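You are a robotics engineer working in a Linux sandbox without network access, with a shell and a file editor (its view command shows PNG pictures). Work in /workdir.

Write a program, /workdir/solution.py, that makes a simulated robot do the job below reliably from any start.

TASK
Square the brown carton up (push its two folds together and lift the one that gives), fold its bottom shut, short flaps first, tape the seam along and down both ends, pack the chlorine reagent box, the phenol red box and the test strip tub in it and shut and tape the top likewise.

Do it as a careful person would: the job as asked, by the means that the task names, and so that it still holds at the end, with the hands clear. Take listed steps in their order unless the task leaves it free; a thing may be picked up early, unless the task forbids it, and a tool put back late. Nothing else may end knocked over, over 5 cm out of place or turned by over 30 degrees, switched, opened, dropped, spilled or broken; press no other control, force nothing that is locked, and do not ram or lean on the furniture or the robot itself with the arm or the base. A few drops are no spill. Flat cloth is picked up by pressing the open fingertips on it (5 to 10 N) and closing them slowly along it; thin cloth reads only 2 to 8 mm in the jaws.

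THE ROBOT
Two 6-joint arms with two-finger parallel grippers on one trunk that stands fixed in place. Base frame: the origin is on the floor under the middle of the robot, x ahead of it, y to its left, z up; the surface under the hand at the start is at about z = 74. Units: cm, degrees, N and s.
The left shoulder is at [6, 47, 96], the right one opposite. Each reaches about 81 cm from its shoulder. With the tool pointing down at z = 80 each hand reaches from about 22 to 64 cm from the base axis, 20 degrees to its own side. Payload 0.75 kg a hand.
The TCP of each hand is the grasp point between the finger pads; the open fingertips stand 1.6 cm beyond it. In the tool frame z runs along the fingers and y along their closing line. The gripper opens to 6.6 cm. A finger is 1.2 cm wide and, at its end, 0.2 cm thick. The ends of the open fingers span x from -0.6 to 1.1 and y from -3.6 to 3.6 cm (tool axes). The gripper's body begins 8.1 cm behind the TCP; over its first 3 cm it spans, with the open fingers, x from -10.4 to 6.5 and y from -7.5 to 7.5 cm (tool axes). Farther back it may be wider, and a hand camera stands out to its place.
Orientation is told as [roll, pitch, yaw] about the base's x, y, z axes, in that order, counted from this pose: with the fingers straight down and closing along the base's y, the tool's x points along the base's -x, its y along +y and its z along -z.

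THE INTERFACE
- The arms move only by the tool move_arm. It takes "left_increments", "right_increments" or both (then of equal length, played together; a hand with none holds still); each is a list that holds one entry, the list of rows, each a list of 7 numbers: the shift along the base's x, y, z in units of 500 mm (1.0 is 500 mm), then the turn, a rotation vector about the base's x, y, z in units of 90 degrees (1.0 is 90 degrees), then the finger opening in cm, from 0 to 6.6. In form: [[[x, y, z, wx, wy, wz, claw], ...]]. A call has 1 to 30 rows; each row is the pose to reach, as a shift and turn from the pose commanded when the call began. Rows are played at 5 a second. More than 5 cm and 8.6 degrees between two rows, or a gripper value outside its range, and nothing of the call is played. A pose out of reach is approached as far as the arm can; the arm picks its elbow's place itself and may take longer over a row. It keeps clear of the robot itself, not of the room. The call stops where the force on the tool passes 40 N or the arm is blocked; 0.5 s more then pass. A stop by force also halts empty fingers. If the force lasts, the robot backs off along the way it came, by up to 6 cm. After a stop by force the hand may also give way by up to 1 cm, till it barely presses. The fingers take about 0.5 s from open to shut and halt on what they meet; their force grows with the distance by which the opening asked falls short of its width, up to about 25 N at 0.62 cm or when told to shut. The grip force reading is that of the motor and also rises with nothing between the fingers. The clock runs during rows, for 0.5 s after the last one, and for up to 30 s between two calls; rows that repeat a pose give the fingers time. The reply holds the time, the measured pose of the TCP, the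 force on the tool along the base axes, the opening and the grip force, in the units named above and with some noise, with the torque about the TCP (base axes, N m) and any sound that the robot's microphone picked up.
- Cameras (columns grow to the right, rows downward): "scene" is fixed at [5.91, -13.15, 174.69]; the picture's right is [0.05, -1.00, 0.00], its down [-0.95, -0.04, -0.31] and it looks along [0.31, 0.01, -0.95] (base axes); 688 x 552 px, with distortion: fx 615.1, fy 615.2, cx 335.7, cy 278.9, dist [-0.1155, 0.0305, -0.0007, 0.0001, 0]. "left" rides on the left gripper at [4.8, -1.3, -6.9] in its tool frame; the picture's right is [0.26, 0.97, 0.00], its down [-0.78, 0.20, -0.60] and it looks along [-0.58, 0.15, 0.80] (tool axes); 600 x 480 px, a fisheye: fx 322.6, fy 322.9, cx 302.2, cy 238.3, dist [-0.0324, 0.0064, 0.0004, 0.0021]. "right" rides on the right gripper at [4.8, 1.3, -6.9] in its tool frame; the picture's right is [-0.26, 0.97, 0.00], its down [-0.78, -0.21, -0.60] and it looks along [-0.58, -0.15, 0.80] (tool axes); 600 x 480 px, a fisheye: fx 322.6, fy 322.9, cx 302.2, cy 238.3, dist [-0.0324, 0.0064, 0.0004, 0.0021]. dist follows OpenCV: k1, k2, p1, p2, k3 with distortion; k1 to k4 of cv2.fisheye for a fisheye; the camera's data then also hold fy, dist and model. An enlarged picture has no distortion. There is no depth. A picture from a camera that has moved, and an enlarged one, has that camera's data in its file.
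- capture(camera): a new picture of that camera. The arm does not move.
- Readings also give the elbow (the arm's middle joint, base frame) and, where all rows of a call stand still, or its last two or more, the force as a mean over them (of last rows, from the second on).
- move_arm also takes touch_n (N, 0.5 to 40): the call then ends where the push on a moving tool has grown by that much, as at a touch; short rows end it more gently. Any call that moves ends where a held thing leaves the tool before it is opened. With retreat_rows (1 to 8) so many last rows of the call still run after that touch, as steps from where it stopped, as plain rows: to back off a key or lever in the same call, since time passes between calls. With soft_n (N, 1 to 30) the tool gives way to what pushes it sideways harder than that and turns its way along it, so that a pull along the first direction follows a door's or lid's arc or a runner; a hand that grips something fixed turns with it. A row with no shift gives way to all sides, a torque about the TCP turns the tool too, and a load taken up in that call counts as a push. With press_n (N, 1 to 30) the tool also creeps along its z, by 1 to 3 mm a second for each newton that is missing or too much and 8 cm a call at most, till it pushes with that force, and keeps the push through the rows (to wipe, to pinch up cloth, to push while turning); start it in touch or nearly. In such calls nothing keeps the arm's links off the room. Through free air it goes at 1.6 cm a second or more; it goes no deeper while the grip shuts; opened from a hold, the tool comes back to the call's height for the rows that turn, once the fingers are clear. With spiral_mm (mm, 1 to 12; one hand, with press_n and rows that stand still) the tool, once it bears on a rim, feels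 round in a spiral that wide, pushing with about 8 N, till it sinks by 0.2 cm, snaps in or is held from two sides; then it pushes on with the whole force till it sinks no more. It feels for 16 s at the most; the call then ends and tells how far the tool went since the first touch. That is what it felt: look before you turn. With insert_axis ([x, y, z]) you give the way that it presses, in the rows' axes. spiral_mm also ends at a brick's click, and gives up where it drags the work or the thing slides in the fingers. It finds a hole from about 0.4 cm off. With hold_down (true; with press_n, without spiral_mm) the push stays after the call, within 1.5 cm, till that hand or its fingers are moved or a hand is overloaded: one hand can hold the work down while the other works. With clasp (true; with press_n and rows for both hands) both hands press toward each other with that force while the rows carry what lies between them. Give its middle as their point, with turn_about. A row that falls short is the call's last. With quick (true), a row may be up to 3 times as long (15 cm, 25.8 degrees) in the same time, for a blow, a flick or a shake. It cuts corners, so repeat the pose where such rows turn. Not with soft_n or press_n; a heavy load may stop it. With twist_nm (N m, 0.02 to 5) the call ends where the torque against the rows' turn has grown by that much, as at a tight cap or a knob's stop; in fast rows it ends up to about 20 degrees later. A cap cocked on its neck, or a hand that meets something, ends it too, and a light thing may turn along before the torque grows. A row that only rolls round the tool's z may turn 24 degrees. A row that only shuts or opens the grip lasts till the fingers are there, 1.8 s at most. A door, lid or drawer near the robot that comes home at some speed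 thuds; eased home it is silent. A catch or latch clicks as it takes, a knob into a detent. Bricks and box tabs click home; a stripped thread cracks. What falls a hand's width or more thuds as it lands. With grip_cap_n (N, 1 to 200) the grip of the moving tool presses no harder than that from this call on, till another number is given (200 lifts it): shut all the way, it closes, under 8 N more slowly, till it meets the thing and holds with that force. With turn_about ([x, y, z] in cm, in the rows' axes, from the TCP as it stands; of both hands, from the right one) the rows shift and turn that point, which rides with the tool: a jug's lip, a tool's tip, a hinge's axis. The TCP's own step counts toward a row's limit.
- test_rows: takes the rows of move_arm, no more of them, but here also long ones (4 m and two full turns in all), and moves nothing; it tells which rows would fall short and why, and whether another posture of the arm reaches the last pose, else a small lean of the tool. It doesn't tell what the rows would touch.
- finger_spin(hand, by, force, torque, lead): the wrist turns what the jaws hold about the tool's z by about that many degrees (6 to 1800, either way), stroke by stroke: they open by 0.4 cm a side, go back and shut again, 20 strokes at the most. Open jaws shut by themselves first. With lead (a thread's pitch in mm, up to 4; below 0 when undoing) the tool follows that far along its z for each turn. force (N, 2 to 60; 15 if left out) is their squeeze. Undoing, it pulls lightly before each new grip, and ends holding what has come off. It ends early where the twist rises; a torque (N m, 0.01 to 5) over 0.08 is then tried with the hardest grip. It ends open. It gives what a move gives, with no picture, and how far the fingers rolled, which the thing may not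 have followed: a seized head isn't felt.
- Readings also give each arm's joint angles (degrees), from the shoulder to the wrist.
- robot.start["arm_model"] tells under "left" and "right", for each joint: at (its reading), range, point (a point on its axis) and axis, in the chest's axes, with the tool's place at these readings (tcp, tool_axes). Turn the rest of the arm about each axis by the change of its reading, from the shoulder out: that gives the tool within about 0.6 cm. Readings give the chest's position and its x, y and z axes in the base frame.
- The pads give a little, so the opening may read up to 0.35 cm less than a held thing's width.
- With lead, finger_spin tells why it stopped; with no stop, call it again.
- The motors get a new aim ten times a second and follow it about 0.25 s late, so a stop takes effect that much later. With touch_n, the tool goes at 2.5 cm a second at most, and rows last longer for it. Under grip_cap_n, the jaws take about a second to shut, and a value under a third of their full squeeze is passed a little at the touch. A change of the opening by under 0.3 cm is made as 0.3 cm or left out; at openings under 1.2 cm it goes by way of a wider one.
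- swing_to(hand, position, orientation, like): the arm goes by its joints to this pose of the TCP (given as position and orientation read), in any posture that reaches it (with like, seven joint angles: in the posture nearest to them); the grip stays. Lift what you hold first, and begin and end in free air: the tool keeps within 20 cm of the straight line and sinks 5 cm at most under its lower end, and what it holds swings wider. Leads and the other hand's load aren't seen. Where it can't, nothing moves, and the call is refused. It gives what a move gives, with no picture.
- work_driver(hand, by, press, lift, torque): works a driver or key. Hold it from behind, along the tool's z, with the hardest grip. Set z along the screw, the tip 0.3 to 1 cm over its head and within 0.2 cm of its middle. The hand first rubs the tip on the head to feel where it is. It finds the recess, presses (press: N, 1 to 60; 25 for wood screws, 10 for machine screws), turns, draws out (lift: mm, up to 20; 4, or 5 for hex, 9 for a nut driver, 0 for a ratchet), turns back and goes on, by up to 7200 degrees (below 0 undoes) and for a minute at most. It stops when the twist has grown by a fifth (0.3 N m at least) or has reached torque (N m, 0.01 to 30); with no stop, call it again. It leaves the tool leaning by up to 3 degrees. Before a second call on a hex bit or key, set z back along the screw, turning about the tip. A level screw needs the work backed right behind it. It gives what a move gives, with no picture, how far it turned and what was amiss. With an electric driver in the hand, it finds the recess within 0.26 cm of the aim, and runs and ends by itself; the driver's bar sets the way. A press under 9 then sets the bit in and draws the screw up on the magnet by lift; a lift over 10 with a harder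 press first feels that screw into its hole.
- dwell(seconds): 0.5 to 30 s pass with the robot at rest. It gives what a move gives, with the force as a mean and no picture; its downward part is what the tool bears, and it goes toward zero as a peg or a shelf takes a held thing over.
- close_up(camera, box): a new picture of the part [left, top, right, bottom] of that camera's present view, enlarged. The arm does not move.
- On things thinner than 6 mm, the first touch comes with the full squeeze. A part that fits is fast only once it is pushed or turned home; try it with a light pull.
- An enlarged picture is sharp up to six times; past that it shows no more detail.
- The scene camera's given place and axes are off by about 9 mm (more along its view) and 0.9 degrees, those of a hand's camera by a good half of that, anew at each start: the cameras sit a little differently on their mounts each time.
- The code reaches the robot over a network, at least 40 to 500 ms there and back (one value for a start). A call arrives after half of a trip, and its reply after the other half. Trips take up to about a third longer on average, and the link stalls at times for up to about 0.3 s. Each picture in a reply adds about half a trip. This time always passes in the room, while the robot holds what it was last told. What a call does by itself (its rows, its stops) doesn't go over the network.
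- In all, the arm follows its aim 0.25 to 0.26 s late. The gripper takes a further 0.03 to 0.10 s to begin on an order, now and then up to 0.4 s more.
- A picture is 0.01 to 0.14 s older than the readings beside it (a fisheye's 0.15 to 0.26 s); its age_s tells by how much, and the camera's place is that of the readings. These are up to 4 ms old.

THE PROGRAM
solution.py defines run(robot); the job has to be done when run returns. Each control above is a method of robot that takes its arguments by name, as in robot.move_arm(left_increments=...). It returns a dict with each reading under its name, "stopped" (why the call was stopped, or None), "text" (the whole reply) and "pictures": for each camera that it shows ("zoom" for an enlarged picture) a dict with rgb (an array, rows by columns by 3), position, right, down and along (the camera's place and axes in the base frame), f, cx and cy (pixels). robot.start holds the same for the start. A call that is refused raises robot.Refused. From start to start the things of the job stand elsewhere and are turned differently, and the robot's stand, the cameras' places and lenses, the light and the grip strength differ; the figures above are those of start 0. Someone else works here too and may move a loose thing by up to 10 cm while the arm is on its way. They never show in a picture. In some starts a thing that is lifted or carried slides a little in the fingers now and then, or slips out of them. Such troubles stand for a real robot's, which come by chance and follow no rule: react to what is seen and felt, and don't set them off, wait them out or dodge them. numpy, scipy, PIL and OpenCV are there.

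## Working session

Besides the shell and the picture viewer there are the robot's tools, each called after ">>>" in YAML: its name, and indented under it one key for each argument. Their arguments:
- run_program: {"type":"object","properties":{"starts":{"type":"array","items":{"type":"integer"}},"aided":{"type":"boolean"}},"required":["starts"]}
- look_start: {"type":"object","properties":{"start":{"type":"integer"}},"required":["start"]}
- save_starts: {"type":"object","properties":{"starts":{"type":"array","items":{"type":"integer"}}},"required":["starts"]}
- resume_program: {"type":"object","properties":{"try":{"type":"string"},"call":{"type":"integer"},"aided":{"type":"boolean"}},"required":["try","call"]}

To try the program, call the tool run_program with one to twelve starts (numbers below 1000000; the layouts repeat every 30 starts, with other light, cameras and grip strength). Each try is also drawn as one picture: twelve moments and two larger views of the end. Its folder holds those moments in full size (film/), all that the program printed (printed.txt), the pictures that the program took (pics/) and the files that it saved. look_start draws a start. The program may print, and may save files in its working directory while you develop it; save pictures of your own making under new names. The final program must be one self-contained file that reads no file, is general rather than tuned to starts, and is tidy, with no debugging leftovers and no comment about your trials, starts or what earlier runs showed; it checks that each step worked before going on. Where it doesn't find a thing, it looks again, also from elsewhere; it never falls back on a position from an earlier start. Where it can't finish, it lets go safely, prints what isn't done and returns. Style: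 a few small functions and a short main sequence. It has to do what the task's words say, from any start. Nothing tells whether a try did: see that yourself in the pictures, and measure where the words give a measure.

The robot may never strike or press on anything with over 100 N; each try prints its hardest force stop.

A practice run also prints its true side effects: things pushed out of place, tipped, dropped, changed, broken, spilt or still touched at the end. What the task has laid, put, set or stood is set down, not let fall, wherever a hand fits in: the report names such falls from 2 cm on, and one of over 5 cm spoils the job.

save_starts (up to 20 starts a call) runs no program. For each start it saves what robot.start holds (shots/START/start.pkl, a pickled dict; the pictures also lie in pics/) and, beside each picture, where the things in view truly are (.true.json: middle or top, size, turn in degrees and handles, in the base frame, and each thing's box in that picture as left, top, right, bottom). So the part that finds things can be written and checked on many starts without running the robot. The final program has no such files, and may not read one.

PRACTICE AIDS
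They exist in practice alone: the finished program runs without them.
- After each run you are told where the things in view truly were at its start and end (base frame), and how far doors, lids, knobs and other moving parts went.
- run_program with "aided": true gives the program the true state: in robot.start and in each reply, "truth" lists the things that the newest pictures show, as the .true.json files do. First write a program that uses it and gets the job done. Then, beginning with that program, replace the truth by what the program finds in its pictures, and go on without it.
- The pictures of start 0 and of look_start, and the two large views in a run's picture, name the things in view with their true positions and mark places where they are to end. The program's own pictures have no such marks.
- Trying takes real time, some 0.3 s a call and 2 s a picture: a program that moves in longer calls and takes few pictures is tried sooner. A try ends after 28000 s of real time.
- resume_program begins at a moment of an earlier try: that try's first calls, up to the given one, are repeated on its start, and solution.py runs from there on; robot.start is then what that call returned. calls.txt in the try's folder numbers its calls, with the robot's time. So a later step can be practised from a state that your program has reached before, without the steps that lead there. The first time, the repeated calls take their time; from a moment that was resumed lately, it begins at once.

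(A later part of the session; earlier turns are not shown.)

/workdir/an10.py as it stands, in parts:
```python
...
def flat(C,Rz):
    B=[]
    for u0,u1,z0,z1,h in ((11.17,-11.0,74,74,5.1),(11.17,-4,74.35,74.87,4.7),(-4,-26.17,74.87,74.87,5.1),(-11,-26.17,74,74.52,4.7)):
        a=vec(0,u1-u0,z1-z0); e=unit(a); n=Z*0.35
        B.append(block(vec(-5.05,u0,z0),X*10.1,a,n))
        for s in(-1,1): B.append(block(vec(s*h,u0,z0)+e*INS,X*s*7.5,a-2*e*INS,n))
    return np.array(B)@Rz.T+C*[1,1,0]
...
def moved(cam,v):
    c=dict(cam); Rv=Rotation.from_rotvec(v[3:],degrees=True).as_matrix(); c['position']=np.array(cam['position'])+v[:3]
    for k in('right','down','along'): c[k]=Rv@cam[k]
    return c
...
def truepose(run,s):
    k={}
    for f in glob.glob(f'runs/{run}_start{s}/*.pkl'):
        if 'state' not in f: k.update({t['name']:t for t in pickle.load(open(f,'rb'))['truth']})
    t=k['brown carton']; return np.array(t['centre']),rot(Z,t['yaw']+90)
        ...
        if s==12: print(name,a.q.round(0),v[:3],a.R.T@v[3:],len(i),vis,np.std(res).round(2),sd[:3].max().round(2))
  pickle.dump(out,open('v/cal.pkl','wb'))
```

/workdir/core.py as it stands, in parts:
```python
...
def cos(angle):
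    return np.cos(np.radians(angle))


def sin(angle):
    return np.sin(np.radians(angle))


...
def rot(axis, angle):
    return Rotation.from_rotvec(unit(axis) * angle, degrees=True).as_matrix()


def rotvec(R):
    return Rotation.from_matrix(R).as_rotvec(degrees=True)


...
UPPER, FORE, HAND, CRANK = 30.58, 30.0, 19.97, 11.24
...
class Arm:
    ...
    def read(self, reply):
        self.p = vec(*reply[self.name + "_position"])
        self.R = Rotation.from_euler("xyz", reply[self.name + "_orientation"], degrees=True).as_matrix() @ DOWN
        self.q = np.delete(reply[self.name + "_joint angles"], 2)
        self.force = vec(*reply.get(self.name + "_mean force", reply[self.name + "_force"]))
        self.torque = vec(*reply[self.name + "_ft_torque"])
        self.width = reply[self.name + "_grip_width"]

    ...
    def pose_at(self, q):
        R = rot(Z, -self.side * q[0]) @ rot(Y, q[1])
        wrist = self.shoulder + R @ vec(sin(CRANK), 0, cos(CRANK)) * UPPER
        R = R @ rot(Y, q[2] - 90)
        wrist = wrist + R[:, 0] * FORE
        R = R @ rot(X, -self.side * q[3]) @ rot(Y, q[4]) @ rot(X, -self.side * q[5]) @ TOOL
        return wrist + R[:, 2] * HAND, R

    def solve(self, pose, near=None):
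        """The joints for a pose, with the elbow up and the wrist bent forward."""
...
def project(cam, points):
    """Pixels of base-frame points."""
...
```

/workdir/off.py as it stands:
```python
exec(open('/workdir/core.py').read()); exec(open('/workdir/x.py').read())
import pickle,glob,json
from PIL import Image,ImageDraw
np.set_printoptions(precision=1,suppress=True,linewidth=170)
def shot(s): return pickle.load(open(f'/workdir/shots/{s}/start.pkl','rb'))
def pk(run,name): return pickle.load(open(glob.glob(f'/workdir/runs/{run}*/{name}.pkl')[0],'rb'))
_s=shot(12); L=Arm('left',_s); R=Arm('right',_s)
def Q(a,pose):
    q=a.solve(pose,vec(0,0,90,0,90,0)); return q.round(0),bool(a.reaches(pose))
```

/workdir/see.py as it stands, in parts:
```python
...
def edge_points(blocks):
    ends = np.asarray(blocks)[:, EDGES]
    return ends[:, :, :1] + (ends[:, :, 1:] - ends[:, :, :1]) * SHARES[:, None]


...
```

View /workdir/v/m.jpg

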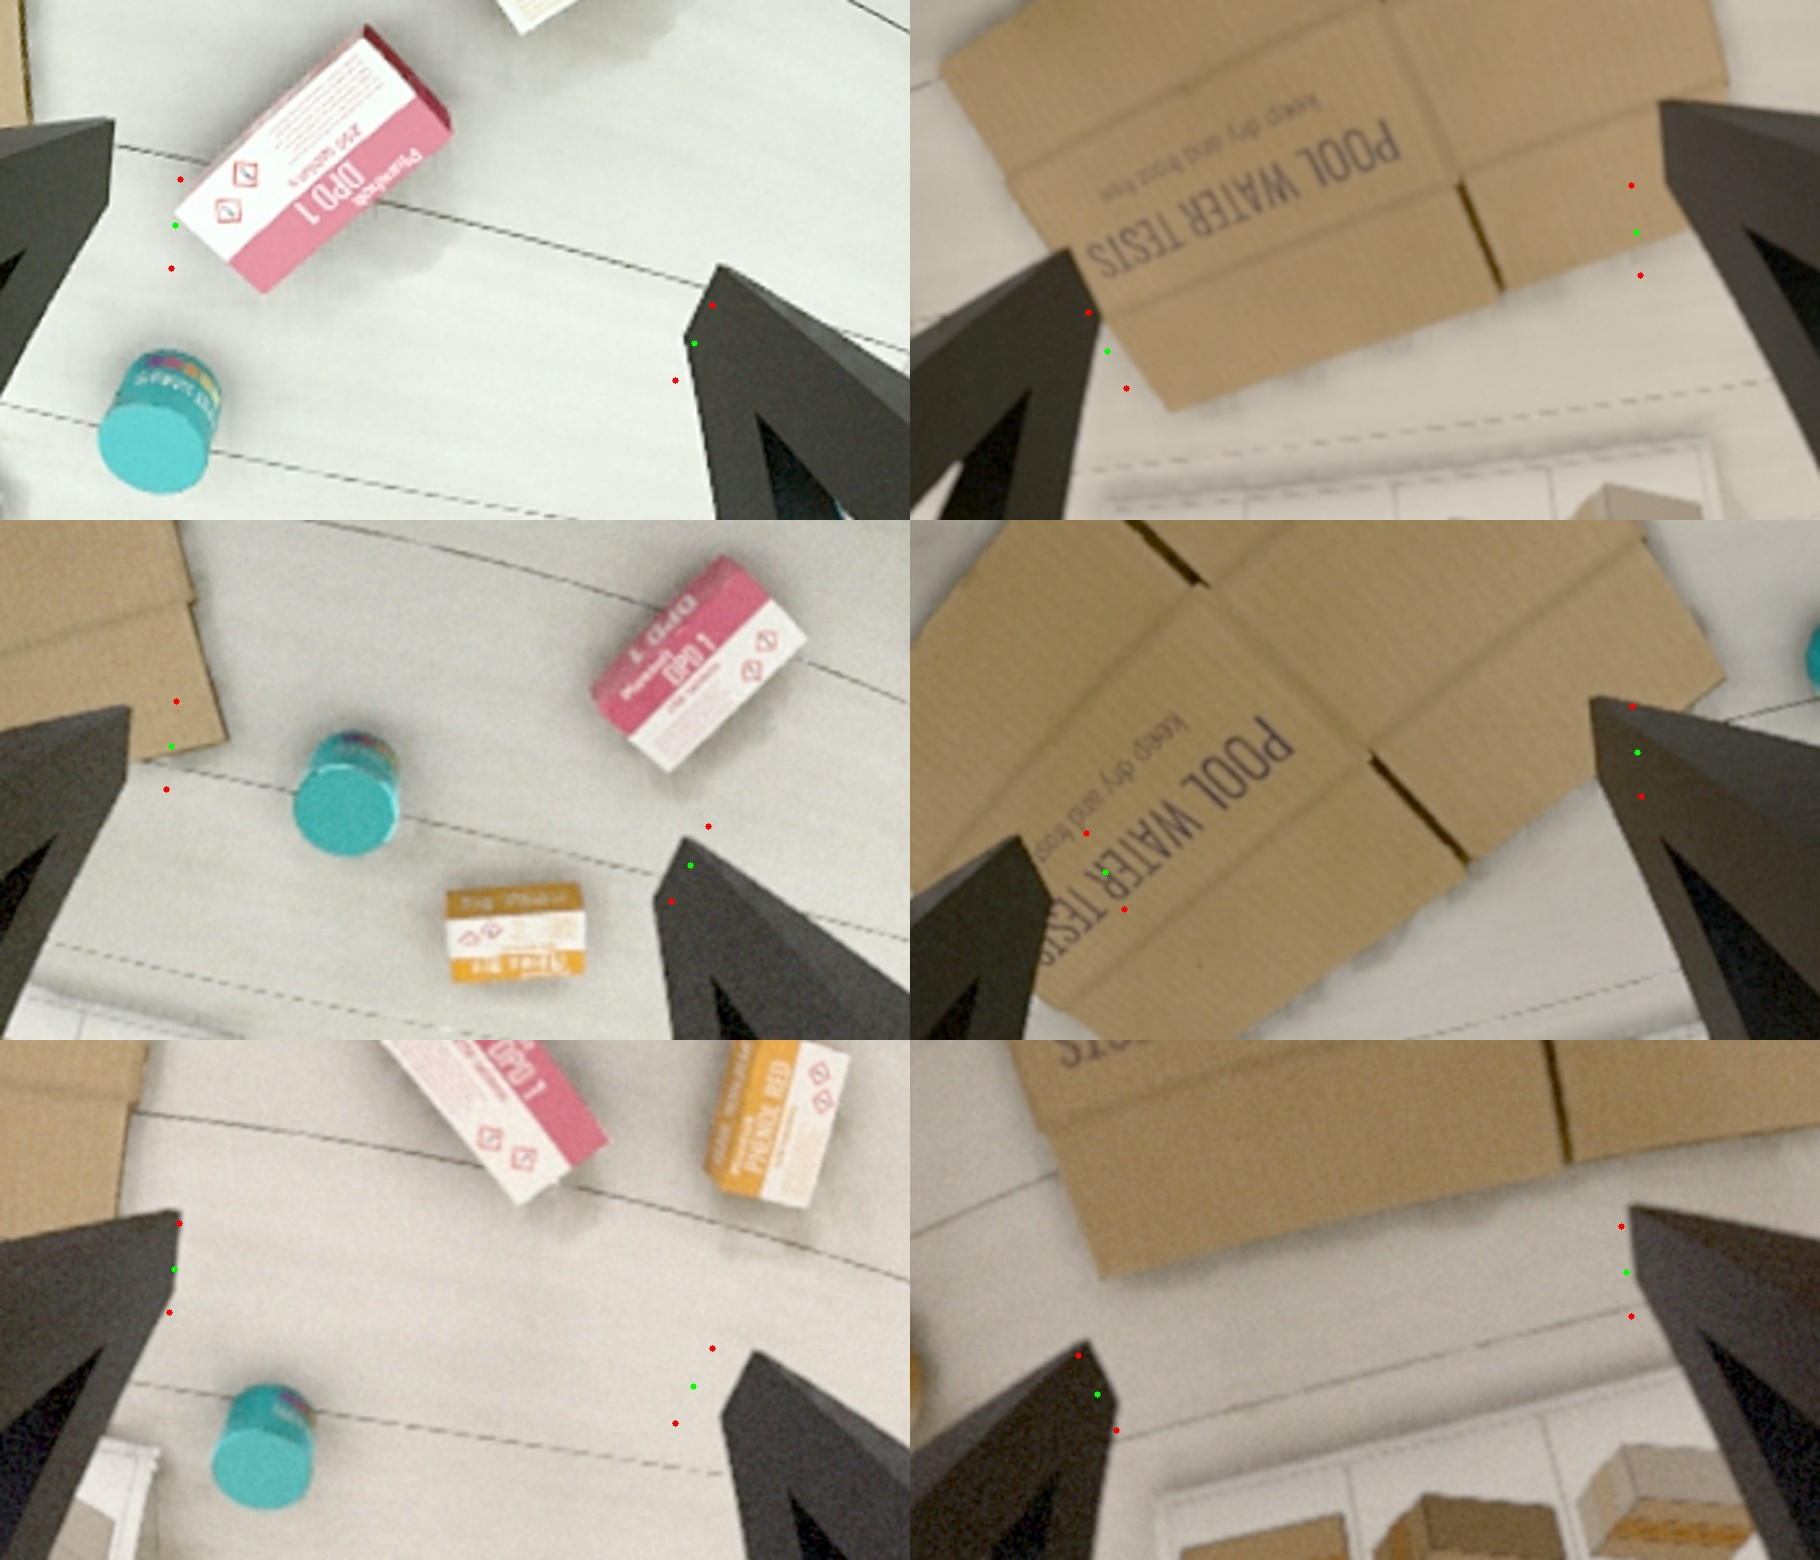

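```bash
cd /workdir && cat > an13.py <<'EOF'
__name__='x'; exec(open('an10.py').read())
import sys
np.set_printoptions(precision=2,suppress=True,linewidth=190)
D=pickle.load(open('v/cal.pkl','rb'))
def rv(v): return Rotation.from_rotvec(v,degrees=True).as_matrix()
S=(12,3,22); V=[]
for (s,n),o in D.items():
    a=L if 'left' in n else R; q=a.solve((o['p'],o['R'])); o['q0']=q; o['a']=a; o['k']=S.index(s)*2+(a is R); o['s']=S.index(s)
    # jacobian: twist per joint
    J=[]
    for j in range(6):
        p,Q=a.pose_at(q+np.eye(6)[j]*.01); J.append(np.r_[(p-o['p']),rotvec(Q@o['R'].T)]/.01)
    o['J']=np.array(J).T
    th=o['J'][2]+np.cross(np.radians(o['J'][3:].T),o['R']@[0,0,-12])[:,2]   # dz of the hand's middle per degree
    el=cos(q[1]+q[2]-90); sh=el+1.58*sin(q[1]+CRANK)
    o['g']=np.array([0,sh,el,-th[3]*57.3/8,-th[4]*57.3/8,0]); o['g2']=-th*57.3/30
    o['C'],o['Rz']=truepose('064',s) if 0 else (None,None)
    o['loc']=o['R'].T@(np.array(o['cam']['position'])-o['p']); o['ax']=o['R'].T@np.array([o['cam'][k] for k in('right','down','along')]).T
    if len(o['i'])>40 and np.std(o['res'])<1.0: V.append(o)
TP=[truepose('064',s) for s in S]
prev={}
for (s,n),o in sorted(D.items()):
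    o['dir']=np.sign(o['q0']-prev.get((s,n[0]),o['q0'])); prev[s,n[0]]=o['q0']
print(len(V))
def f(x,use,full=False):
    r=[];T=[]; G=x[72:]*use
    for o in V:
        y=x[o['k']*12:][:12]; dq=y[:6]+G[:6]*o['g']+G[18:24]*o['dir']+G[24:30]*o['g2']
        p,Q=o['a'].pose_at(o['q0']+dq); c=dict(o['cam']); c['position']=p+Q@(o['loc']+y[6:9]); c['right'],c['down'],c['along']=(Q@rv(y[9:12])@o['ax']).T
        c['f']=c['f']*(1+G[30+o['k']]/100); c['fy']=c['fy']*(1+G[30+o['k']]/100)
        C,Rz=TP[o['s']]; F=C-Rz[:,1]*7.5; P=(o['P']-F)@Rz*[1+G[6]/12.5,1+G[7]/18.7,1]+[0,0,G[8]]; cp=G[9+3*o['s']:][:3]
        P=P@(Rz@rot(Z,cp[2]+1e-9)).T+F+[cp[0],cp[1],0]
        r.append(((project(c,P)-o['t'])*o['n']).sum(1)); T.append(p-o['p'])
    if full: return r,np.array(T)
    Y_=x[:72].reshape(6,12)
    return np.concatenate(r+[(Y_*([.5]*6+[3]*3+[4]*3)).ravel(),x[72:]*([1]*9+[30,30,8]*3+[1]*18)])
x=np.zeros(108)
for name,idx in (('dims',range(6,18)),('flex',list(range(18))),('flex+backlash',range(24)),('all',range(36))):
    use=np.zeros(36); use[list(idx)]=1
    x=optimize.least_squares(f,x,loss='soft_l1',args=(use,),max_nfev=8).x; r,T=f(x,use,True)
    print(name,'rms',np.array([np.sqrt(np.mean(e**2)) for e in r]).mean().round(2),'pnp',np.mean([np.std(o['res']) for o in V]).round(2),'tcp',np.sqrt((T**2).mean(0)),T.mean(0)); G=x[72:]
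    print('  flex',G[:6],'dims',G[6:9],G[9:18],'back',G[18:24],'g2',G[24:30],'f',G[30:])
print(x[:72].reshape(6,12))
EOF
time python3 an13.py
```

```text
79
dims rms 0.88 pnp 0.62 tcp [0.58 0.46 0.45] [0.04 0.23 0.21]
  flex [ 0. -0. -0. -0.  0. -0.] dims [ 0.16 -0.05 -0.02] [-0.44  0.03  0.41  0.61  0.17 -0.09 -0.79 -0.    0.43] back [0. 0. 0. 0. 0. 0.] g2 [0. 0. 0. 0. 0. 0.] f [0. 0. 0. 0. 0. 0.]
flex rms 0.84 pnp 0.62 tcp [0.6  0.45 0.5 ] [0.1  0.19 0.27]
  flex [ 0.   -0.03 -0.31 -0.03 -0.02  0.  ] dims [ 0.17 -0.06  0.02] [-0.36  0.05  0.58  0.75  0.13 -0.25 -0.68 -0.03  0.16] back [0. 0. 0. 0. 0. 0.] g2 [0. 0. 0. 0. 0. 0.] f [0. 0. 0. 0. 0. 0.]
flex+backlash rms 0.84 pnp 0.62 tcp [0.6  0.45 0.5 ] [0.11 0.18 0.26]
  flex [-0.   -0.06 -0.29 -0.03 -0.02 -0.  ] dims [ 0.17 -0.07 -0.  ] [-0.35  0.04  0.59  0.77  0.12 -0.25 -0.66 -0.04  0.15] back [-0.01  0.01 -0.   -0.01 -0.   -0.02] g2 [0. 0. 0. 0. 0. 0.] f [0. 0. 0. 0. 0. 0.]
all rms 0.84 pnp 0.62 tcp [0.6  0.45 0.5 ] [0.1  0.19 0.27]
  flex [-0.   -0.24  0.11 -0.05 -0.   -0.  ] dims [ 0.18 -0.04  0.04] [-0.36  0.04  0.61  0.75  0.1  -0.25 -0.68 -0.02  0.15] back [-0.    0.01  0.   -0.01 -0.01 -0.02] g2 [-0.    0.26 -0.45 -0.01 -0.   -0.  ] f [-0.37 -0.8   0.01  0.03 -0.31 -0.27]
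[[-0.73  0.24  0.05  0.64  2.88  1.21 -0.66  0.54  0.71 -0.37 -0.05 -0.03]
 [ 0.95 -0.2   0.11 -2.18  1.24 -2.74 -0.85 -0.5   0.59 -0.18 -0.57 -0.01]
 [-0.89  0.25 -0.06  1.7  -1.17 -1.15  0.47  0.4   0.26 -0.4  -0.17 -0.01]
 [-0.39 -0.47 -0.06  1.58 -1.25  2.18 -0.33  0.54  0.64 -0.06 -0.11  0.01]
 [-0.32 -0.04  0.2   0.53  2.25 -1.94 -0.14 -0.03  0.75  0.23 -0.09  0.01]
 [-1.21 -0.76  0.82  2.65  2.13  0.88 -0.04 -0.28 -0.15 -0.26 -0.13  0.01]]
real	0m38.299s
user	0m42.524s
sys	0m0.308s
```

```bash
cd /workdir && python3 - <<'EOF'
s=open('an13.py').read()
s=s.replace("p,Q=o['a'].pose_at(o['q0']+dq);","p,Q=o['a'].pose_at(o['q0']+dq); p=p-o['J'][:3]@(dq*G[18:24])+G[36+3*o['k']:][:3];").replace("+G[18:24]*o['dir']","")
s=s.replace("[1]*18)","[1]*18+[2]*18)").replace("np.zeros(108)","np.zeros(126)").replace("np.zeros(36)","np.zeros(54)")
s=s.replace("(('dims',range(6,18)),('flex',list(range(18))),('flex+backlash',range(24)),('all',range(36)))","(('k',list(range(9))+list(range(18,24))),('base',list(range(9))+list(range(36,54))))")
s=s.replace("x=optimize.least_squares(f,x,","x=optimize.least_squares(f,x*0,").replace("'f',G[30:])","'base',G[36:].reshape(6,3)); print(x[:72].reshape(6,12))").replace("\nprint(x[:72].reshape(6,12))","")
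s+='''
for k in range(6): print(k,np.array([o['a'].pose_at(o['q'])[0]-o['p'] for o in V if o['k']==k]).mean(0),np.array([o['a'].pose_at(o['q'])[0]-o['p'] for o in V if o['k']==k]).std(0))
for s in S:
    st=shot(s); print(st['chest position'],st['chest axes'],[j['point'] for j in st['arm_model']['left']['joints'][:2]] if 'joints' in st['arm_model']['left'] else str(st['arm_model']['left'])[:300])
'''
open('an14.py','w').write(s)
EOF
time python3 an14.py
```

```text
79
k rms 1.45 pnp 0.62 tcp [0.61 0.59 0.55] [0.16 0.25 0.16]
  flex [ 0.    0.03 -0.03 -0.04 -0.06  0.  ] dims [ 0.25  0.1  -0.14] [-0. -0.  0.  0. -0.  0. -0. -0. -0.] back [-0.25 -0.05  0.28 -0.54 -0.53  0.  ] g2 [0. 0. 0. 0. 0. 0.] base [[0. 0. 0.]
 [0. 0. 0.]
 [0. 0. 0.]
 [0. 0. 0.]
 [0. 0. 0.]
 [0. 0. 0.]]
[[-0.86 -0.04 -0.09  0.46  2.12  0.13 -0.45  0.47  0.73 -0.34 -0.21 -0.15]
 [ 0.58 -0.18 -0.31 -1.93  0.9  -1.06 -0.64 -0.11  0.38  0.29 -0.52 -1.05]
 [-0.36  0.15 -0.06  1.49 -1.11 -0.13  0.4   0.54 -0.13 -0.17 -0.01  0.07]
 [ 0.05  0.16 -0.28  1.36 -1.01  1.04 -0.16  0.39 -0.08 -0.52 -0.32  1.  ]
 [-0.67 -0.05 -0.3   0.36  1.76 -0.94 -0.19 -0.1   0.66  0.03  0.2   0.95]
 [-1.24 -0.3  -0.09  2.25  1.65  0.57  0.19  0.03 -0.18 -0.08 -0.09  0.57]]
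base rms 0.87 pnp 0.62 tcp [0.56 0.46 0.55] [0.22 0.15 0.28]
  flex [-0.   -0.03 -0.11 -0.05 -0.02 -0.  ] dims [ 0.19 -0.    0.04] [ 0.  0. -0. -0.  0.  0. -0.  0. -0.] back [-0. -0. -0.  0. -0. -0.] g2 [ 0. -0. -0.  0.  0.  0.] base [[ 0.65  0.02 -0.01]
 [ 0.16  0.17 -0.01]
 [-0.33  0.02 -0.28]
 [-0.62 -0.19 -0.11]
 [ 0.81  0.34 -0.09]
 [ 0.57 -0.26  0.47]]
[[-0.45  0.25 -0.11  0.6   2.85  0.43 -0.58  0.56  0.48 -0.27 -0.04 -0.45]
 [ 0.59 -0.15 -0.11 -2.19  1.28 -1.24 -0.63 -0.51  0.28 -0.2  -0.56 -1.19]
 [-0.57 -0.03 -0.11  1.69 -1.15 -0.34  0.47  0.46  0.09 -0.26 -0.14  0.27]
 [-0.22 -0.43 -0.31  1.58 -1.21  1.12 -0.31  0.59  0.51 -0.1  -0.14  1.04]
 [-0.14 -0.15 -0.11  0.53  2.2  -0.99 -0.09  0.02  0.8   0.18  0.01  0.97]
 [-1.09 -0.05  0.19  2.63  2.02  0.53 -0.03 -0.24  0.11 -0.31 -0.07  0.54]]
0 [-0.01 -0.    0.  ] [0.03 0.02 0.03]
1 [-0.01  0.   -0.01] [0.02 0.02 0.03]
2 [-0.03  0.   -0.01] [0.02 0.02 0.03]
3 [-0.01 -0.   -0.02] [0.03 0.03 0.02]
4 [ 0.01  0.   -0.  ] [0.03 0.03 0.03]
5 [ 0.02 -0.    0.01] [0.02 0.03 0.01]
[-0.02, 0.02, 96.01] [[1.0, 0.0, 0.0], [0.0, 1.0, 0.0], [0.0, 0.0, 1.0]] {'at': [40.63, 8.22, 0.0, 92.8, 0.07, 79.92, 40.42], 'range': [[-175.0, 175.0], [-104.0, 70.0], [0.0, 0.0], [2.0, 178.0], [-175.0, 175.0], [-105.0, 126.0], [-175.0, 175.0]], 'point': [[6.0, 47.0, -4.8], [6.0, 47.0, 0.0], [6.0, 47.0, 0.0], [13.73, 40.37, 28.84], [28.63, 27.59, 25.02], [36.08, 21.2, 2
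[0.01, -0.01, 96.01] [[1.0, 0.0, 0.0], [0.0, 1.0, 0.0], [0.0, 0.0, 1.0]] {'at': [50.48, 8.46, 0.0, 79.41, -0.02, 93.08, 50.26], 'range': [[-175.0, 175.0], [-104.0, 70.0], [0.0, 0.0], [2.0, 178.0], [-175.0, 175.0], [-105.0, 126.0], [-175.0, 175.0]], 'point': [[6.0, 47.0, -4.8], [6.0, 47.0, 0.0], [6.0, 47.0, 0.0], [12.56, 39.05, 28.8], [25.27, 23.64, 29.54], [31.63, 15.93,
[0.01, -0.01, 96.0] [[1.0, 0.0, 0.0], [0.0, 1.0, 0.0], [0.0, 0.0, 1.0]] {'at': [55.16, 32.73, 0.0, 46.85, 0.0, 101.43, 54.83], 'range': [[-175.0, 175.0], [-104.0, 70.0], [0.0, 0.0], [2.0, 178.0], [-175.0, 175.0], [-105.0, 126.0], [-175.0, 175.0]], 'point': [[6.0, 47.0, -4.81], [6.0, 47.0, 0.0], [6.0, 47.0, 0.0], [18.13, 29.58, 22.02], [29.37, 13.43, 25.63], [34.99, 5.36
real	0m35.134s
user	0m38.439s
sys	0m0.296s
```

```bash
cd /workdir && cat > an15.py <<'EOF'
s=open('an14.py').read(); s=s[:s.index("x=np.zeros(126)")]; exec(s)
use=np.zeros(54); use[36:]=1
x=optimize.least_squares(f,np.zeros(126),loss='soft_l1',args=(use,),max_nfev=8).x; r,T=f(x,use,True)
from collections import defaultdict
E=defaultdict(list); P0=edge_points(flat(np.zeros(3),np.eye(3)))
for o,e in zip(V,r):
    d=np.linalg.norm(o['P']-o['cam']['position'],axis=1)
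    for i,ee,dd in zip(o['i'],e,d): E[i//13].append((-ee,-ee*dd/322))
for k,v in sorted(E.items()):
    if len(v)>60: e=P0.reshape(-1,13,3)[k]; print(k//12,e[0],e[-1],len(v),np.median(v,0),np.std(v,0))
EOF
python3 an15.py
```

```text
79
0 [ 5.05 11.17 74.  ] [-5.05 11.17 74.  ] 187 [-0.52 -0.04] [1.   0.08]
0 [ 5.05 11.17 74.35] [-5.05 11.17 74.35] 140 [0.05 0.01] [0.68 0.06]
1 [-12.6   10.77  74.  ] [-5.1  10.77 74.  ] 179 [0.35 0.03] [1.95 0.16]
1 [-12.6   10.77  74.35] [-5.1  10.77 74.35] 135 [0.66 0.06] [1.54 0.12]
1 [-12.6 -10.6  74. ] [-12.6   10.77  74.  ] 327 [0.93 0.09] [2.15 0.23]
1 [-12.6  -10.6   74.35] [-12.6   10.77  74.35] 409 [0.92 0.09] [2.2  0.22]
2 [12.6  10.77 74.  ] [ 5.1  10.77 74.  ] 208 [-0.1  -0.01] [0.87 0.08]
2 [12.6  10.77 74.35] [ 5.1  10.77 74.35] 176 [0.01 0.  ] [0.93 0.09]
2 [ 12.6 -10.6  74. ] [12.6  10.77 74.  ] 119 [1.3  0.15] [1.52 0.19]
2 [ 12.6  -10.6   74.35] [12.6  10.77 74.35] 332 [0.65 0.07] [1.96 0.24]
3 [ 5.05 11.17 74.35] [-5.05 11.17 74.35] 140 [0.05 0.01] [0.68 0.06]
3 [ 5.05 11.17 74.7 ] [-5.05 11.17 74.7 ] 470 [-0.81 -0.1 ] [1.14 0.15]
4 [-12.2   10.77  74.36] [-4.7  10.77 74.36] 131 [0.55 0.06] [1.4  0.12]
4 [-12.2   10.77  74.71] [-4.7  10.77 74.71] 403 [-0.27 -0.03] [1.38 0.17]
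4 [-12.2   -3.6   75.21] [-12.2   10.77  74.71] 194 [0.94 0.11] [1.52 0.14]
5 [12.2  10.77 74.36] [ 4.7  10.77 74.36] 171 [0.02 0.  ] [0.99 0.12]
5 [12.2  10.77 74.71] [ 4.7  10.77 74.71] 462 [-0.6  -0.08] [1.38 0.19]
5 [12.2  -3.6  75.21] [12.2  10.77 74.71] 530 [0.4  0.05] [1.9  0.25]
6 [  5.05 -26.17  74.87] [ -5.05 -26.17  74.87] 145 [0.11 0.01] [1.19 0.1 ]
6 [  5.05 -26.17  75.22] [ -5.05 -26.17  75.22] 568 [-0.81 -0.11] [1.24 0.17]
7 [-12.6  -25.77  74.87] [ -5.1  -25.77  74.87] 102 [0.22 0.02] [1.74 0.18]
7 [-12.6  -25.77  74.87] [-12.6   -4.4   74.87] 292 [0.75 0.07] [1.71 0.19]
7 [-12.6  -25.77  75.22] [ -5.1  -25.77  75.22] 445 [-0.21 -0.03] [1.63 0.21]
7 [-12.6  -25.77  75.22] [-12.6   -4.4   75.22] 545 [0.34 0.03] [2.04 0.2 ]
8 [ 12.6  -25.77  74.87] [  5.1  -25.77  74.87] 128 [0.07 0.01] [1.44 0.13]
8 [ 12.6  -25.77  74.87] [12.6  -4.4  74.87] 177 [1.93 0.24] [1.83 0.2 ]
8 [ 12.6  -25.77  75.22] [  5.1  -25.77  75.22] 596 [-0.91 -0.12] [1.28 0.18]
8 [ 12.6  -25.77  75.22] [12.6  -4.4  75.22] 723 [0.91 0.11] [1.93 0.23]
9 [  5.05 -26.17  74.52] [ -5.05 -26.17  74.52] 159 [-0.61 -0.05] [1.32 0.11]
9 [  5.05 -26.17  74.87] [ -5.05 -26.17  74.87] 145 [0.11 0.01] [1.19 0.1 ]
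10 [-12.2  -25.77  74.51] [ -4.7  -25.77  74.51] 111 [0.05 0.  ] [1.85 0.18]
10 [-12.2  -25.77  74.86] [ -4.7  -25.77  74.86] 91 [0.44 0.04] [1.75 0.17]
11 [ 12.2  -25.77  74.51] [  4.7  -25.77  74.51] 114 [-0.39 -0.05] [1.54 0.14]
11 [ 12.2  -25.77  74.86] [  4.7  -25.77  74.86] 116 [-0.02 -0.  ] [1.4  0.13]
```

```bash
cd /workdir && cat >> an15.py <<'EOF'
print()
for o,e in zip(V,r):
    if o['k'] not in (0,1,3): continue
    d=np.linalg.norm(o['P']-o['cam']['position'],axis=1); Pl=P0.reshape(-1,3)[o['i']]; c=-e*d/322
    m=lambda s: f'{np.median(c[s]):5.2f}({np.std(c[s]):.2f})' if s.sum()>4 else '     -     '
    print(o['k'],m(Pl[:,0]>12.1),m(Pl[:,0]<-12.1),m(Pl[:,1]>10.7),m(Pl[:,1]<-25.7),np.median(d).round(0))
EOF
python3 an15.py | tail -42
```

```text
0  0.16(0.06)  0.01(0.13)  0.13(0.05) -0.42(0.10) 35.0
0  0.19(0.07) -0.04(0.05) -0.00(0.03) -0.23(0.06) 37.0
0  0.09(0.07) -0.07(0.06) -0.00(0.05)      -      38.0
0  0.05(0.04)      -           -      -0.23(0.09) 35.0
0 -0.07(0.11) -0.02(0.11)  0.00(0.04) -0.27(0.10) 45.0
0  0.02(0.11)  0.17(0.08)  0.06(0.06) -0.30(0.05) 36.0
0  0.00(0.03) -0.03(0.08)  0.08(0.02) -0.33(0.10) 45.0
0  0.17(0.06)  0.03(0.02) -0.02(0.04)      -      28.0
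0  0.06(0.09)  0.03(0.07)  0.10(0.04) -0.34(0.10) 32.0
0  0.13(0.03)  0.03(0.05)  0.17(0.06) -0.24(0.09) 30.0
0  0.08(0.05)  0.21(0.08)      -       0.32(0.03) 39.0
0  0.21(0.13)  0.14(0.07) -0.02(0.06) -0.18(0.02) 40.0
0 -0.09(0.06) -0.06(0.02)      -      -0.18(0.07) 44.0
0  0.03(0.02) -0.07(0.10) -0.05(0.03) -0.25(0.02) 27.0
1  0.03(0.07)  0.09(0.06)  0.02(0.15) -0.14(0.05) 40.0
1  0.34(0.12) -0.01(0.18) -0.01(0.02) -0.08(0.10) 40.0
1  0.25(0.16) -0.07(0.20)  0.06(0.05) -0.05(0.07) 43.0
1 -0.11(0.04)  0.11(0.06) -0.08(0.18) -0.07(0.10) 45.0
1  0.18(0.15)  0.10(0.11) -0.06(0.07)      -      40.0
1  0.16(0.11) -0.06(0.11) -0.11(0.07) -0.01(0.12) 36.0
1  0.02(0.06)  0.08(0.09) -0.09(0.06) -0.04(0.10) 35.0
1 -0.10(0.11)  0.05(0.07) -0.09(0.16)  0.09(0.05) 32.0
1  0.11(0.09)  0.09(0.06) -0.05(0.17) -0.04(0.09) 33.0
1      -      -0.01(0.12) -0.11(0.06)  0.05(0.10) 30.0
1  0.22(0.08)  0.03(0.12) -0.11(0.06)      -      33.0
1 -0.04(0.04) -0.06(0.07)      -       0.00(0.04) 23.0
1  0.08(0.13) -0.12(0.23) -0.10(0.09) -0.09(0.10) 40.0
1  0.30(0.16)  0.03(0.13) -0.15(0.07) -0.04(0.07) 40.0
3  0.33(0.19) -0.05(0.12)  0.08(0.04)  0.05(0.09) 35.0
3  0.17(0.11)  0.08(0.05)  0.01(0.02) -0.05(0.03) 38.0
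3 -0.12(0.19)  0.04(0.06) -0.37(0.02) -0.07(0.08) 44.0
3  0.27(0.10) -0.01(0.05) -0.07(0.06)  0.03(0.10) 41.0
3 -0.07(0.16)  0.08(0.08) -0.12(0.09) -0.12(0.02) 40.0
3 -0.01(0.15)  0.00(0.08) -0.09(0.07) -0.27(0.08) 38.0
3  0.41(0.11) -0.06(0.10) -0.05(0.07)  0.07(0.10) 38.0
3  0.07(0.13)  0.08(0.08) -0.14(0.04) -0.09(0.09) 33.0
3  0.03(0.22) -0.10(0.09) -0.34(0.08)  0.28(0.05) 42.0
3  0.15(0.05)  0.12(0.05) -0.16(0.04) -0.15(0.02) 30.0
3  0.10(0.16)  0.10(0.09) -0.21(0.06) -0.01(0.12) 33.0
3      -      -0.01(0.06) -0.01(0.04) -0.01(0.08) 25.0
3  0.23(0.11) -0.06(0.12) -0.04(0.06)      -      33.0
3  0.28(0.08)  0.02(0.04) -0.19(0.03)  0.08(0.06) 25.0
```

```bash
cd /workdir && for f in e20 e21 e23 e25 e26; do echo "## $f"; cat $f.py; done; grep -l "." runs/02[3-9]*/printed.txt | head -0; for r in 025 027 029; do echo "# $r"; cut -c1-150 runs/${r}_start12/printed.txt | awk 'NR%2==1' | head -14; done
```

```text
## e20
def main(b,L,R):
    b.snap('scene','leaf',at=[69,-14,87],half=130); b.look('scene')
    carry(b,L,'chlorine reagent box',(42,31),0)
    drag(b,[43.5,-6],-93); b.look('scene')
    C,Rz=b.cpose(); w,u,_=Rz.T; C[2]=74
    RL=Rz@frame([sin(30),0,-cos(30)],y=[1,0,1]); RR=Rz@frame([0,sin(42),-cos(42)],x=-X)
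    tipL=RL@[0.2,0,1.6]; tipR=RR@[0.2,-3.4,1.6]
    b.go(R,C+Rz@[0,-28,8]-tipR,RR); b.go(R,C+Rz@[0,-28,0.9]-tipR,hold=1); b.line('',R); press(b,R,-Z,0.25,lag=.25); b.line('table',R)
    b.go(R,R.aim[0]*[1,1,0]+Z*(R.p[2]-0.1))
    b.go(L,C+Rz@[-14,2,12]-tipL,RL,0); b.go(L,C+Rz@[-14,2,1.0]-tipL,hold=1); b.line('',L); press(b,L,-Z,0.25,lag=.25); b.line('table',L)
    zt=L.p[2]
    b.go(L,L.aim[0]*[1,1,0]+Z*(zt+0.7),hold=1); b.line('up',L); b.settle(L); b.line('set',L); b.snap('left')
    for k in range(5):
        b.shift(L,w*0.5,hold=1); b.line('in',L)
    b.snap('left'); b.look('scene')
    b.shift(L,-Z*0.8,speed=.3,hold=1); b.line('pin',L); b.snap('left'); b.look('scene')
    b.shift(R,u*4,speed=0.7,hold=1); b.line('under',L,R)
    p0=R.aim[0]; b.mem['p0']=p0
    arc=lambda t:p0+u*15*(1-cos(t))+Z*15*sin(t)
    for t in [8,16,24,32]:
        b.go(R,arc(t),speed=1,hold=1); b.line(f't{t}',R)
## e21
def main(b,L,R):
    b.look('scene')
    C,Rz=b.cpose(); w,u,_=Rz.T; C[2]=74
    RL=Rz@frame([sin(42),0,-cos(42)],y=[1,0,1]); tipL=RL@[0.2,-3.4,1.6]
    b.go(L,C+Rz@[-14,3,12]-tipL,RL,OPEN); b.go(L,C+Rz@[-13.8,3,1.0]-tipL,hold=1); b.line('',L); press(b,L,-Z,0.25,lag=.25); b.line('table',L)
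    zt=L.p[2]
    b.go(L,L.aim[0]*[1,1,0]+Z*(zt+0.7),hold=1); b.line('up',L); b.settle(L); b.line('set',L); b.snap('left')
    for k in range(4):
        b.shift(L,w*0.5,hold=1); b.line('in',L)
    b.snap('left'); b.look('scene')
    b.shift(L,-Z*0.8,speed=.3,hold=1); b.line('pin',L); b.snap('left'); b.look('scene')
    b.shift(R,u*4,speed=0.7,hold=1); b.line('under',L,R)
    p0=R.aim[0]; b.mem['p0']=p0
    arc=lambda t:p0+u*15*(1-cos(t))+Z*15*sin(t)
    for t in [8,16,24,28]:
        b.go(R,arc(t),speed=1,hold=1); b.line(f't{t}',R)
    b.snap('left')
    b.via(L,(L.aim[0]-w*1.2+Z*1.2,),(L.aim[0]-w*3+Z*14,)); b.look('scene'); b.line('released')
    C,_=b.cpose(); C[2]=74
    RL=Rz@frame([0,-sin(45),-cos(45)],x=-X); tipL=RL@[0.2,0,1.6]
    b.go(L,C+Rz@[0,13,13]-tipL,RL,0); b.go(L,C+Rz@[0,13,1]-tipL,hold=1); press(b,L,-Z,0.25,lag=.25); b.line('table',L)
    b.go(L,L.aim[0]*[1,1,0]+Z*(L.p[2]-0.2)-u*2.2,speed=1,hold=1); b.look('scene'); b.line('stop',L)
    for t in [35,45,60,75,90]:
        b.go(R,arc(t),speed=1,hold=1); b.line(f't{t}',R)
    b.snap('scene'); b.snap('right')
## e23
def main(b,L,R):
    b.look('scene')
    C,Rz=b.cpose(); w,u,_=Rz.T; C[2]=74
    b.go(R,b.mem['p0']-u*1.5+Z*.3,speed=1.5); b.shift(R,-u*3+Z*.5); b.line('down')
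    b.via(L,(L.aim[0]-w*0.6+Z*1.2,),(L.aim[0]-w*1.5+Z*14,)); b.look('scene'); b.line('released')
    C,Rz=b.cpose(); w,u,_=Rz.T; C[2]=74
    RL=Rz@frame([0,-sin(45),-cos(45)],x=-X); tipL=RL@[0.2,0,1.6]
    RR=Rz@frame([0,sin(38),-cos(38)],x=-X); tipR=RR@[0.2,0,1.6]
    b.shift(R,Z*4); b.go(R,C+Rz@[0,-28,4]-tipR,RR,0); b.go(R,C+Rz@[0,-27.5,0.5]-tipR,hold=1); b.line('',R)
    b.go(L,C+Rz@[0,13,13]-tipL,RL,0); b.go(L,C+Rz@[0,12.5,1]-tipL,hold=1); press(b,L,-Z,0.25,lag=.25); b.line('table',L)
    b.go(L,L.aim[0]*[1,1,0]+Z*(L.p[2]-0.05)-u*1.7,speed=1,hold=1); b.look('scene'); b.line('stop',L)
    arc=lambda t,r=14:C+Rz@[0,-11-r*cos(t)+0.0,r*sin(t)+0.35]-tipR
    for k in range(3): b.shift(R,u*0.7,speed=1,hold=1); b.line('in',L,R)
    b.mem['C']=C,Rz
    for t in [8,16,30,45,60,75,90,97]:
        b.go(R,arc(t,14.3),speed=1,hold=1); b.line(f't{t}',L,R)
    b.snap('scene'); b.snap('right')
    b.shift(R,-u*6,speed=1,hold=3); b.line('free'); b.wait(5); b.line('free')
## e25
def main(b,L,R):
    b.look('scene')
    C,Rz=b.cpose(); w,u,_=Rz.T; C[2]=74
    H=C-u*11+Z*0.35
    def pose(t,r,dip):
        Q=Rz@frame([0,cos(dip),-sin(dip)],x=-X)
        return H-u*r*cos(t)+Z*r*sin(t),Q
    p,Q=pose(44,15.3,42)
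    b.go(R,p-Q[:,2]*4,Q,2.2); b.go(R,p-Q[:,2]*0.5,speed=1,hold=1); b.line('at',R); b.snap('right')
    for t in [50,60,70,80,88]:
        b.go(R,*pose(t,15.3,max(42,t/2+5)),speed=1,hold=1); b.line(f't{t}',L,R)
    b.go(R,*pose(88,14.8,50),speed=1,hold=1); b.line(f'down',L,R); b.snap('scene')
    b.via(L,(L.aim[0]+u*2+Z*3,),(L.aim[0]+u*12+Z*20,)); b.line('left off',R)
    for t in [100,115,130,145,160,170,176]:
        b.go(R,*pose(t,15.3,t/2+3),speed=1,hold=1); b.line(f't{t}',R)
    b.snap('scene')
    for t in [160,140,120,100,85]:
        b.go(R,*pose(t,16,t/2+3),speed=1,hold=1); b.line(f't{t}',R)
    b.shift(R,-R.R[:,2]*6); b.wait(3); b.line('free'); b.snap('scene')
## e26
def main(b,L,R):
    b.look('scene')
    C,Rz=vec(45.8,-3.9,74),rot(Z,-6); w,u,_=Rz.T
    P=C+Z*10; h=10.5; d=5
    both(b,lambda a:clasp_pose(a,P,Rz,0,d,13)); b.settle(L,R)
    both(b,lambda a:clasp_pose(a,P,Rz,0,d,h),speed=1); b.line(f'h{h}',L,R)
    both(b,lambda a:clasp_pose(a,P+Z*9.5,Rz,0,d,h),speed=1.5); b.line('up',L,R)
    M0=C+Z*17.35; M1=vec(40,0,74+17); R1=np.eye(3)
    def f(a,s):
        M,Q=between((M0,Rz),(M1,R1),s)
        return clasp_pose(a,M+Q@rot(Y,90*s)@[0,0,2.15],Q,90*s,d,h) if 0 else clasp_pose(a,M+Q@rot(Y,90*s)@[0,0,2.15],Q,90*s,d*(1-s),h)
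    sweep(b,f,20); b.line('turned',L,R); b.snap('scene')
    for z in [14,12.6,12.2]:
        both(b,lambda a:clasp_pose(a,vec(42.15,0,74+z),R1,90,0,h),speed=1); b.line(f'z{z}',L,R)
    both(b,lambda a:clasp_pose(a,vec(42.15,0,74+z),R1,90,0,15),speed=1); b.line('free',L,R); b.snap('scene')
    for t in b.truth: print(t['name'],t.get('centre'),t.get('pivot'),t.get('axis'))
# 025
[31] L[30.8 -3.2 78.5] e[-0.15 0.18 0.06] F[-2 10 4] C[43.3, -6.2, 74.2] y-90 t0 W=2
[37] up L[30.9 -3.3 78.6] e[-0.05 0.11 0.21] F[3 -10 -6] C[43.4, -6.2, 74.2] y-90 t0 W=2
[41] in L[31.3 -3.5 78.4] e[-0.13 -0.13 -0.02] F[-4 10 3] C[43.5, -6.2, 74.2] y-91 t0 W=2
[43] in L[32.3 -3.4 78.3] e[-0.13 0.01 -0.08] F[-4 10 3] C[44.2, -6.0, 74.2] y-94 t0 W=2
[47] pin L[32.9 -3.5 77.9] e[-0.06 -0.11 0.27] F[-3 11 6] C[44.8, -5.9, 74.2] y-96 t0 W=2
[51] t8 R[43.7 -29.2 79.8] e[0.16 -0.65 0.09] F[7 -0 -7] C[45.0, -5.2, 75.5] y-94 t6 W=7
[53] t24 R[43.7 -28.4 83.7] e[0.24 -0.91 0.05] F[1 -2 -7] C[44.6, -4.6, 78.9] y-91 t22 W=10
[57] released C[45.1, -2.8, 74.2] y-95 t0 W=2
[68] stop L[46.1 10.2 74.8] e[0.81 1.06 0.23] F[-6 10 8] w0.0 C[45.1, -2.8, 74.2] y-95 t0 W=2
[70] t45 R[43.4 -24.5 88.4] e[-0.07 -0.16 0.2 ] F[2 0 -6] C[45.1, -2.8, 74.2] y-95 t0 W=2
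[72] t75 R[43.4 -17.7 92.2] e[-0.13 -0.09 0.18] F[-6 -4 1] C[45.1, -2.8, 74.2] y-95 t0 W=2
# 027
[57] down C[45.2, -5.8, 74.2] y-95 t0 W=8
[62] R[43.2 -34.1 77.7] e[0.89 -0.02 1.91] F[-14 -2 36] w0.0 C[45.1, -5.7, 74.2] y-96 t0 W=8
[73] stop L[46.9 6.7 74.8] e[0.34 0.56 0.09] F[-7 8 6] w0.0 C[45.1, -5.7, 74.2] y-96 t0 W=8
[75] in L[47.2 7.1 74.9] e[0.7 0.92 0.12] F[-6 8 6] w0.0 R[43 -32.4 77.1] e[0.57 0.23 1.35] F[-6 -0 23] w0.0 C[45.2, -4.9, 74.2] y-96 t0 W=6
[77] t8 L[47.3 7 74.9] e[0.76 0.88 0.14] F[-5 7 5] w0.0 R[42.6 -32.2 77.8] e[-0.02 -0.52 0.15] F[5 -1 -6] w0.0 C[45.0, -4.9, 74.2] y-96 t0 W=8
[79] t30 L[47.3 7 74.9] e[0.74 0.82 0.13] F[-4 7 5] w0.0 R[43 -31 82.8] e[0.24 -1.09 0.07] F[2 -5 -6] w0.0 C[45.1, -5.0, 74.7] y-96 t3 W=21
[81] t60 L[47.5 7.1 74.9] e[0.93 0.98 0.14] F[-2 7 6] w0.0 R[43.7 -25.6 88.3] e[0.4 -0.86 0.3 ] F[1 -4 -5] w0.0 C[45.2, -4.9, 74.2] y-96 t0 W=56
[83] t90 L[47.5 7.1 74.9] e[0.94 0.98 0.13] F[-4 6 6] w0.0 R[44.7 -18.1 91 ] e[0.61 -0.46 1.12] F[-5 -5 10] w0.0 C[45.3, -5.0, 74.3] y-95 t0 W=87
[87] free C[45.1, -5.0, 74.2] y-96 t0 W=70
# 029
[94] at R[42.6 -27.3 85.5] e[-0.17 -0.18 0.19] F[-7 -2 4] w2.2 C[45.1, -4.9, 74.2] y-96 t0 W=43
[97] t60 L[47.6 7.1 74.9] e[1.01 0.97 0.12] F[-1 5 6] w0.0 R[43.6 -24.6 87.9] e[0.47 -1.14 0.3 ] F[-0 -6 -3] w2.2 C[45.3, -4.9, 74.3] y-95 t1 W=55
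[99] t80 L[47.6 7.1 74.9] e[1.02 0.96 0.12] F[-1 5 6] w0.0 R[44.1 -18.9 90.3] e[0.46 -0.45 0.9 ] F[-6 -6 8] w2.2 C[45.4, -5.0, 74.3] y-95 t0 W=82
[101] down L[47.6 7.1 74.9] e[1.02 0.96 0.12] F[-0 5 4] w0.0 R[44.3 -16.2 90.6] e[0.42 0.14 1.45] F[-4 -3 10] w2.3 C[45.4, -5.0, 74.3] y-95 t1 W=92
[104] STOP stopped in row 5 (right hand): the held thing left the tool; the commanded pose is now the measured one
[105] t115 R[45.1 -8.9 89.7] e[0.43 0.53 1.49] F[-6 -4 5] w2.15 C[45.7, -3.4, 74.2] y-94 t0 W=114
[107] t145 R[46.4 -3 86.8] e[1.15 0.4 3.7 ] F[-10 -13 20] w2.05 C[47.0, -2.4, 74.2] y-94 t0 W=135
[108] t160 R[47.4 -1.1 86.9] e[0 0 0] F[12 13 4] w2.11 C[48.1, -0.6, 74.2] y-95 t0 W=135
[109] t170 R[47.8 -0.2 86.9] e[0 0 0] F[12 13 5] w2.3 C[48.6, 0.3, 74.2] y-95 t0 W=135
[110] t176 R[48 0.2 87 ] e[0 0 0] F[2 3 2] w2.32 C[48.8, 0.5, 74.2] y-96 t0 W=135
[112] t160 R[47.7 0 87.1] e[0 0 0] F[-12 -11 -1] w2.32 C[48.5, 0.4, 74.2] y-96 t0 W=134
[114] t120 R[45 -7.8 89.1] e[0.24 0.09 0.85] F[11 8 -2] w2.32 C[45.8, -3.9, 74.2] y-96 t0 W=120
[116] t85 R[44 -17 91.3] e[0.15 0.19 0.99] F[9 4 -4] w2.32 C[45.8, -3.9, 74.2] y-96 t0 W=92
```

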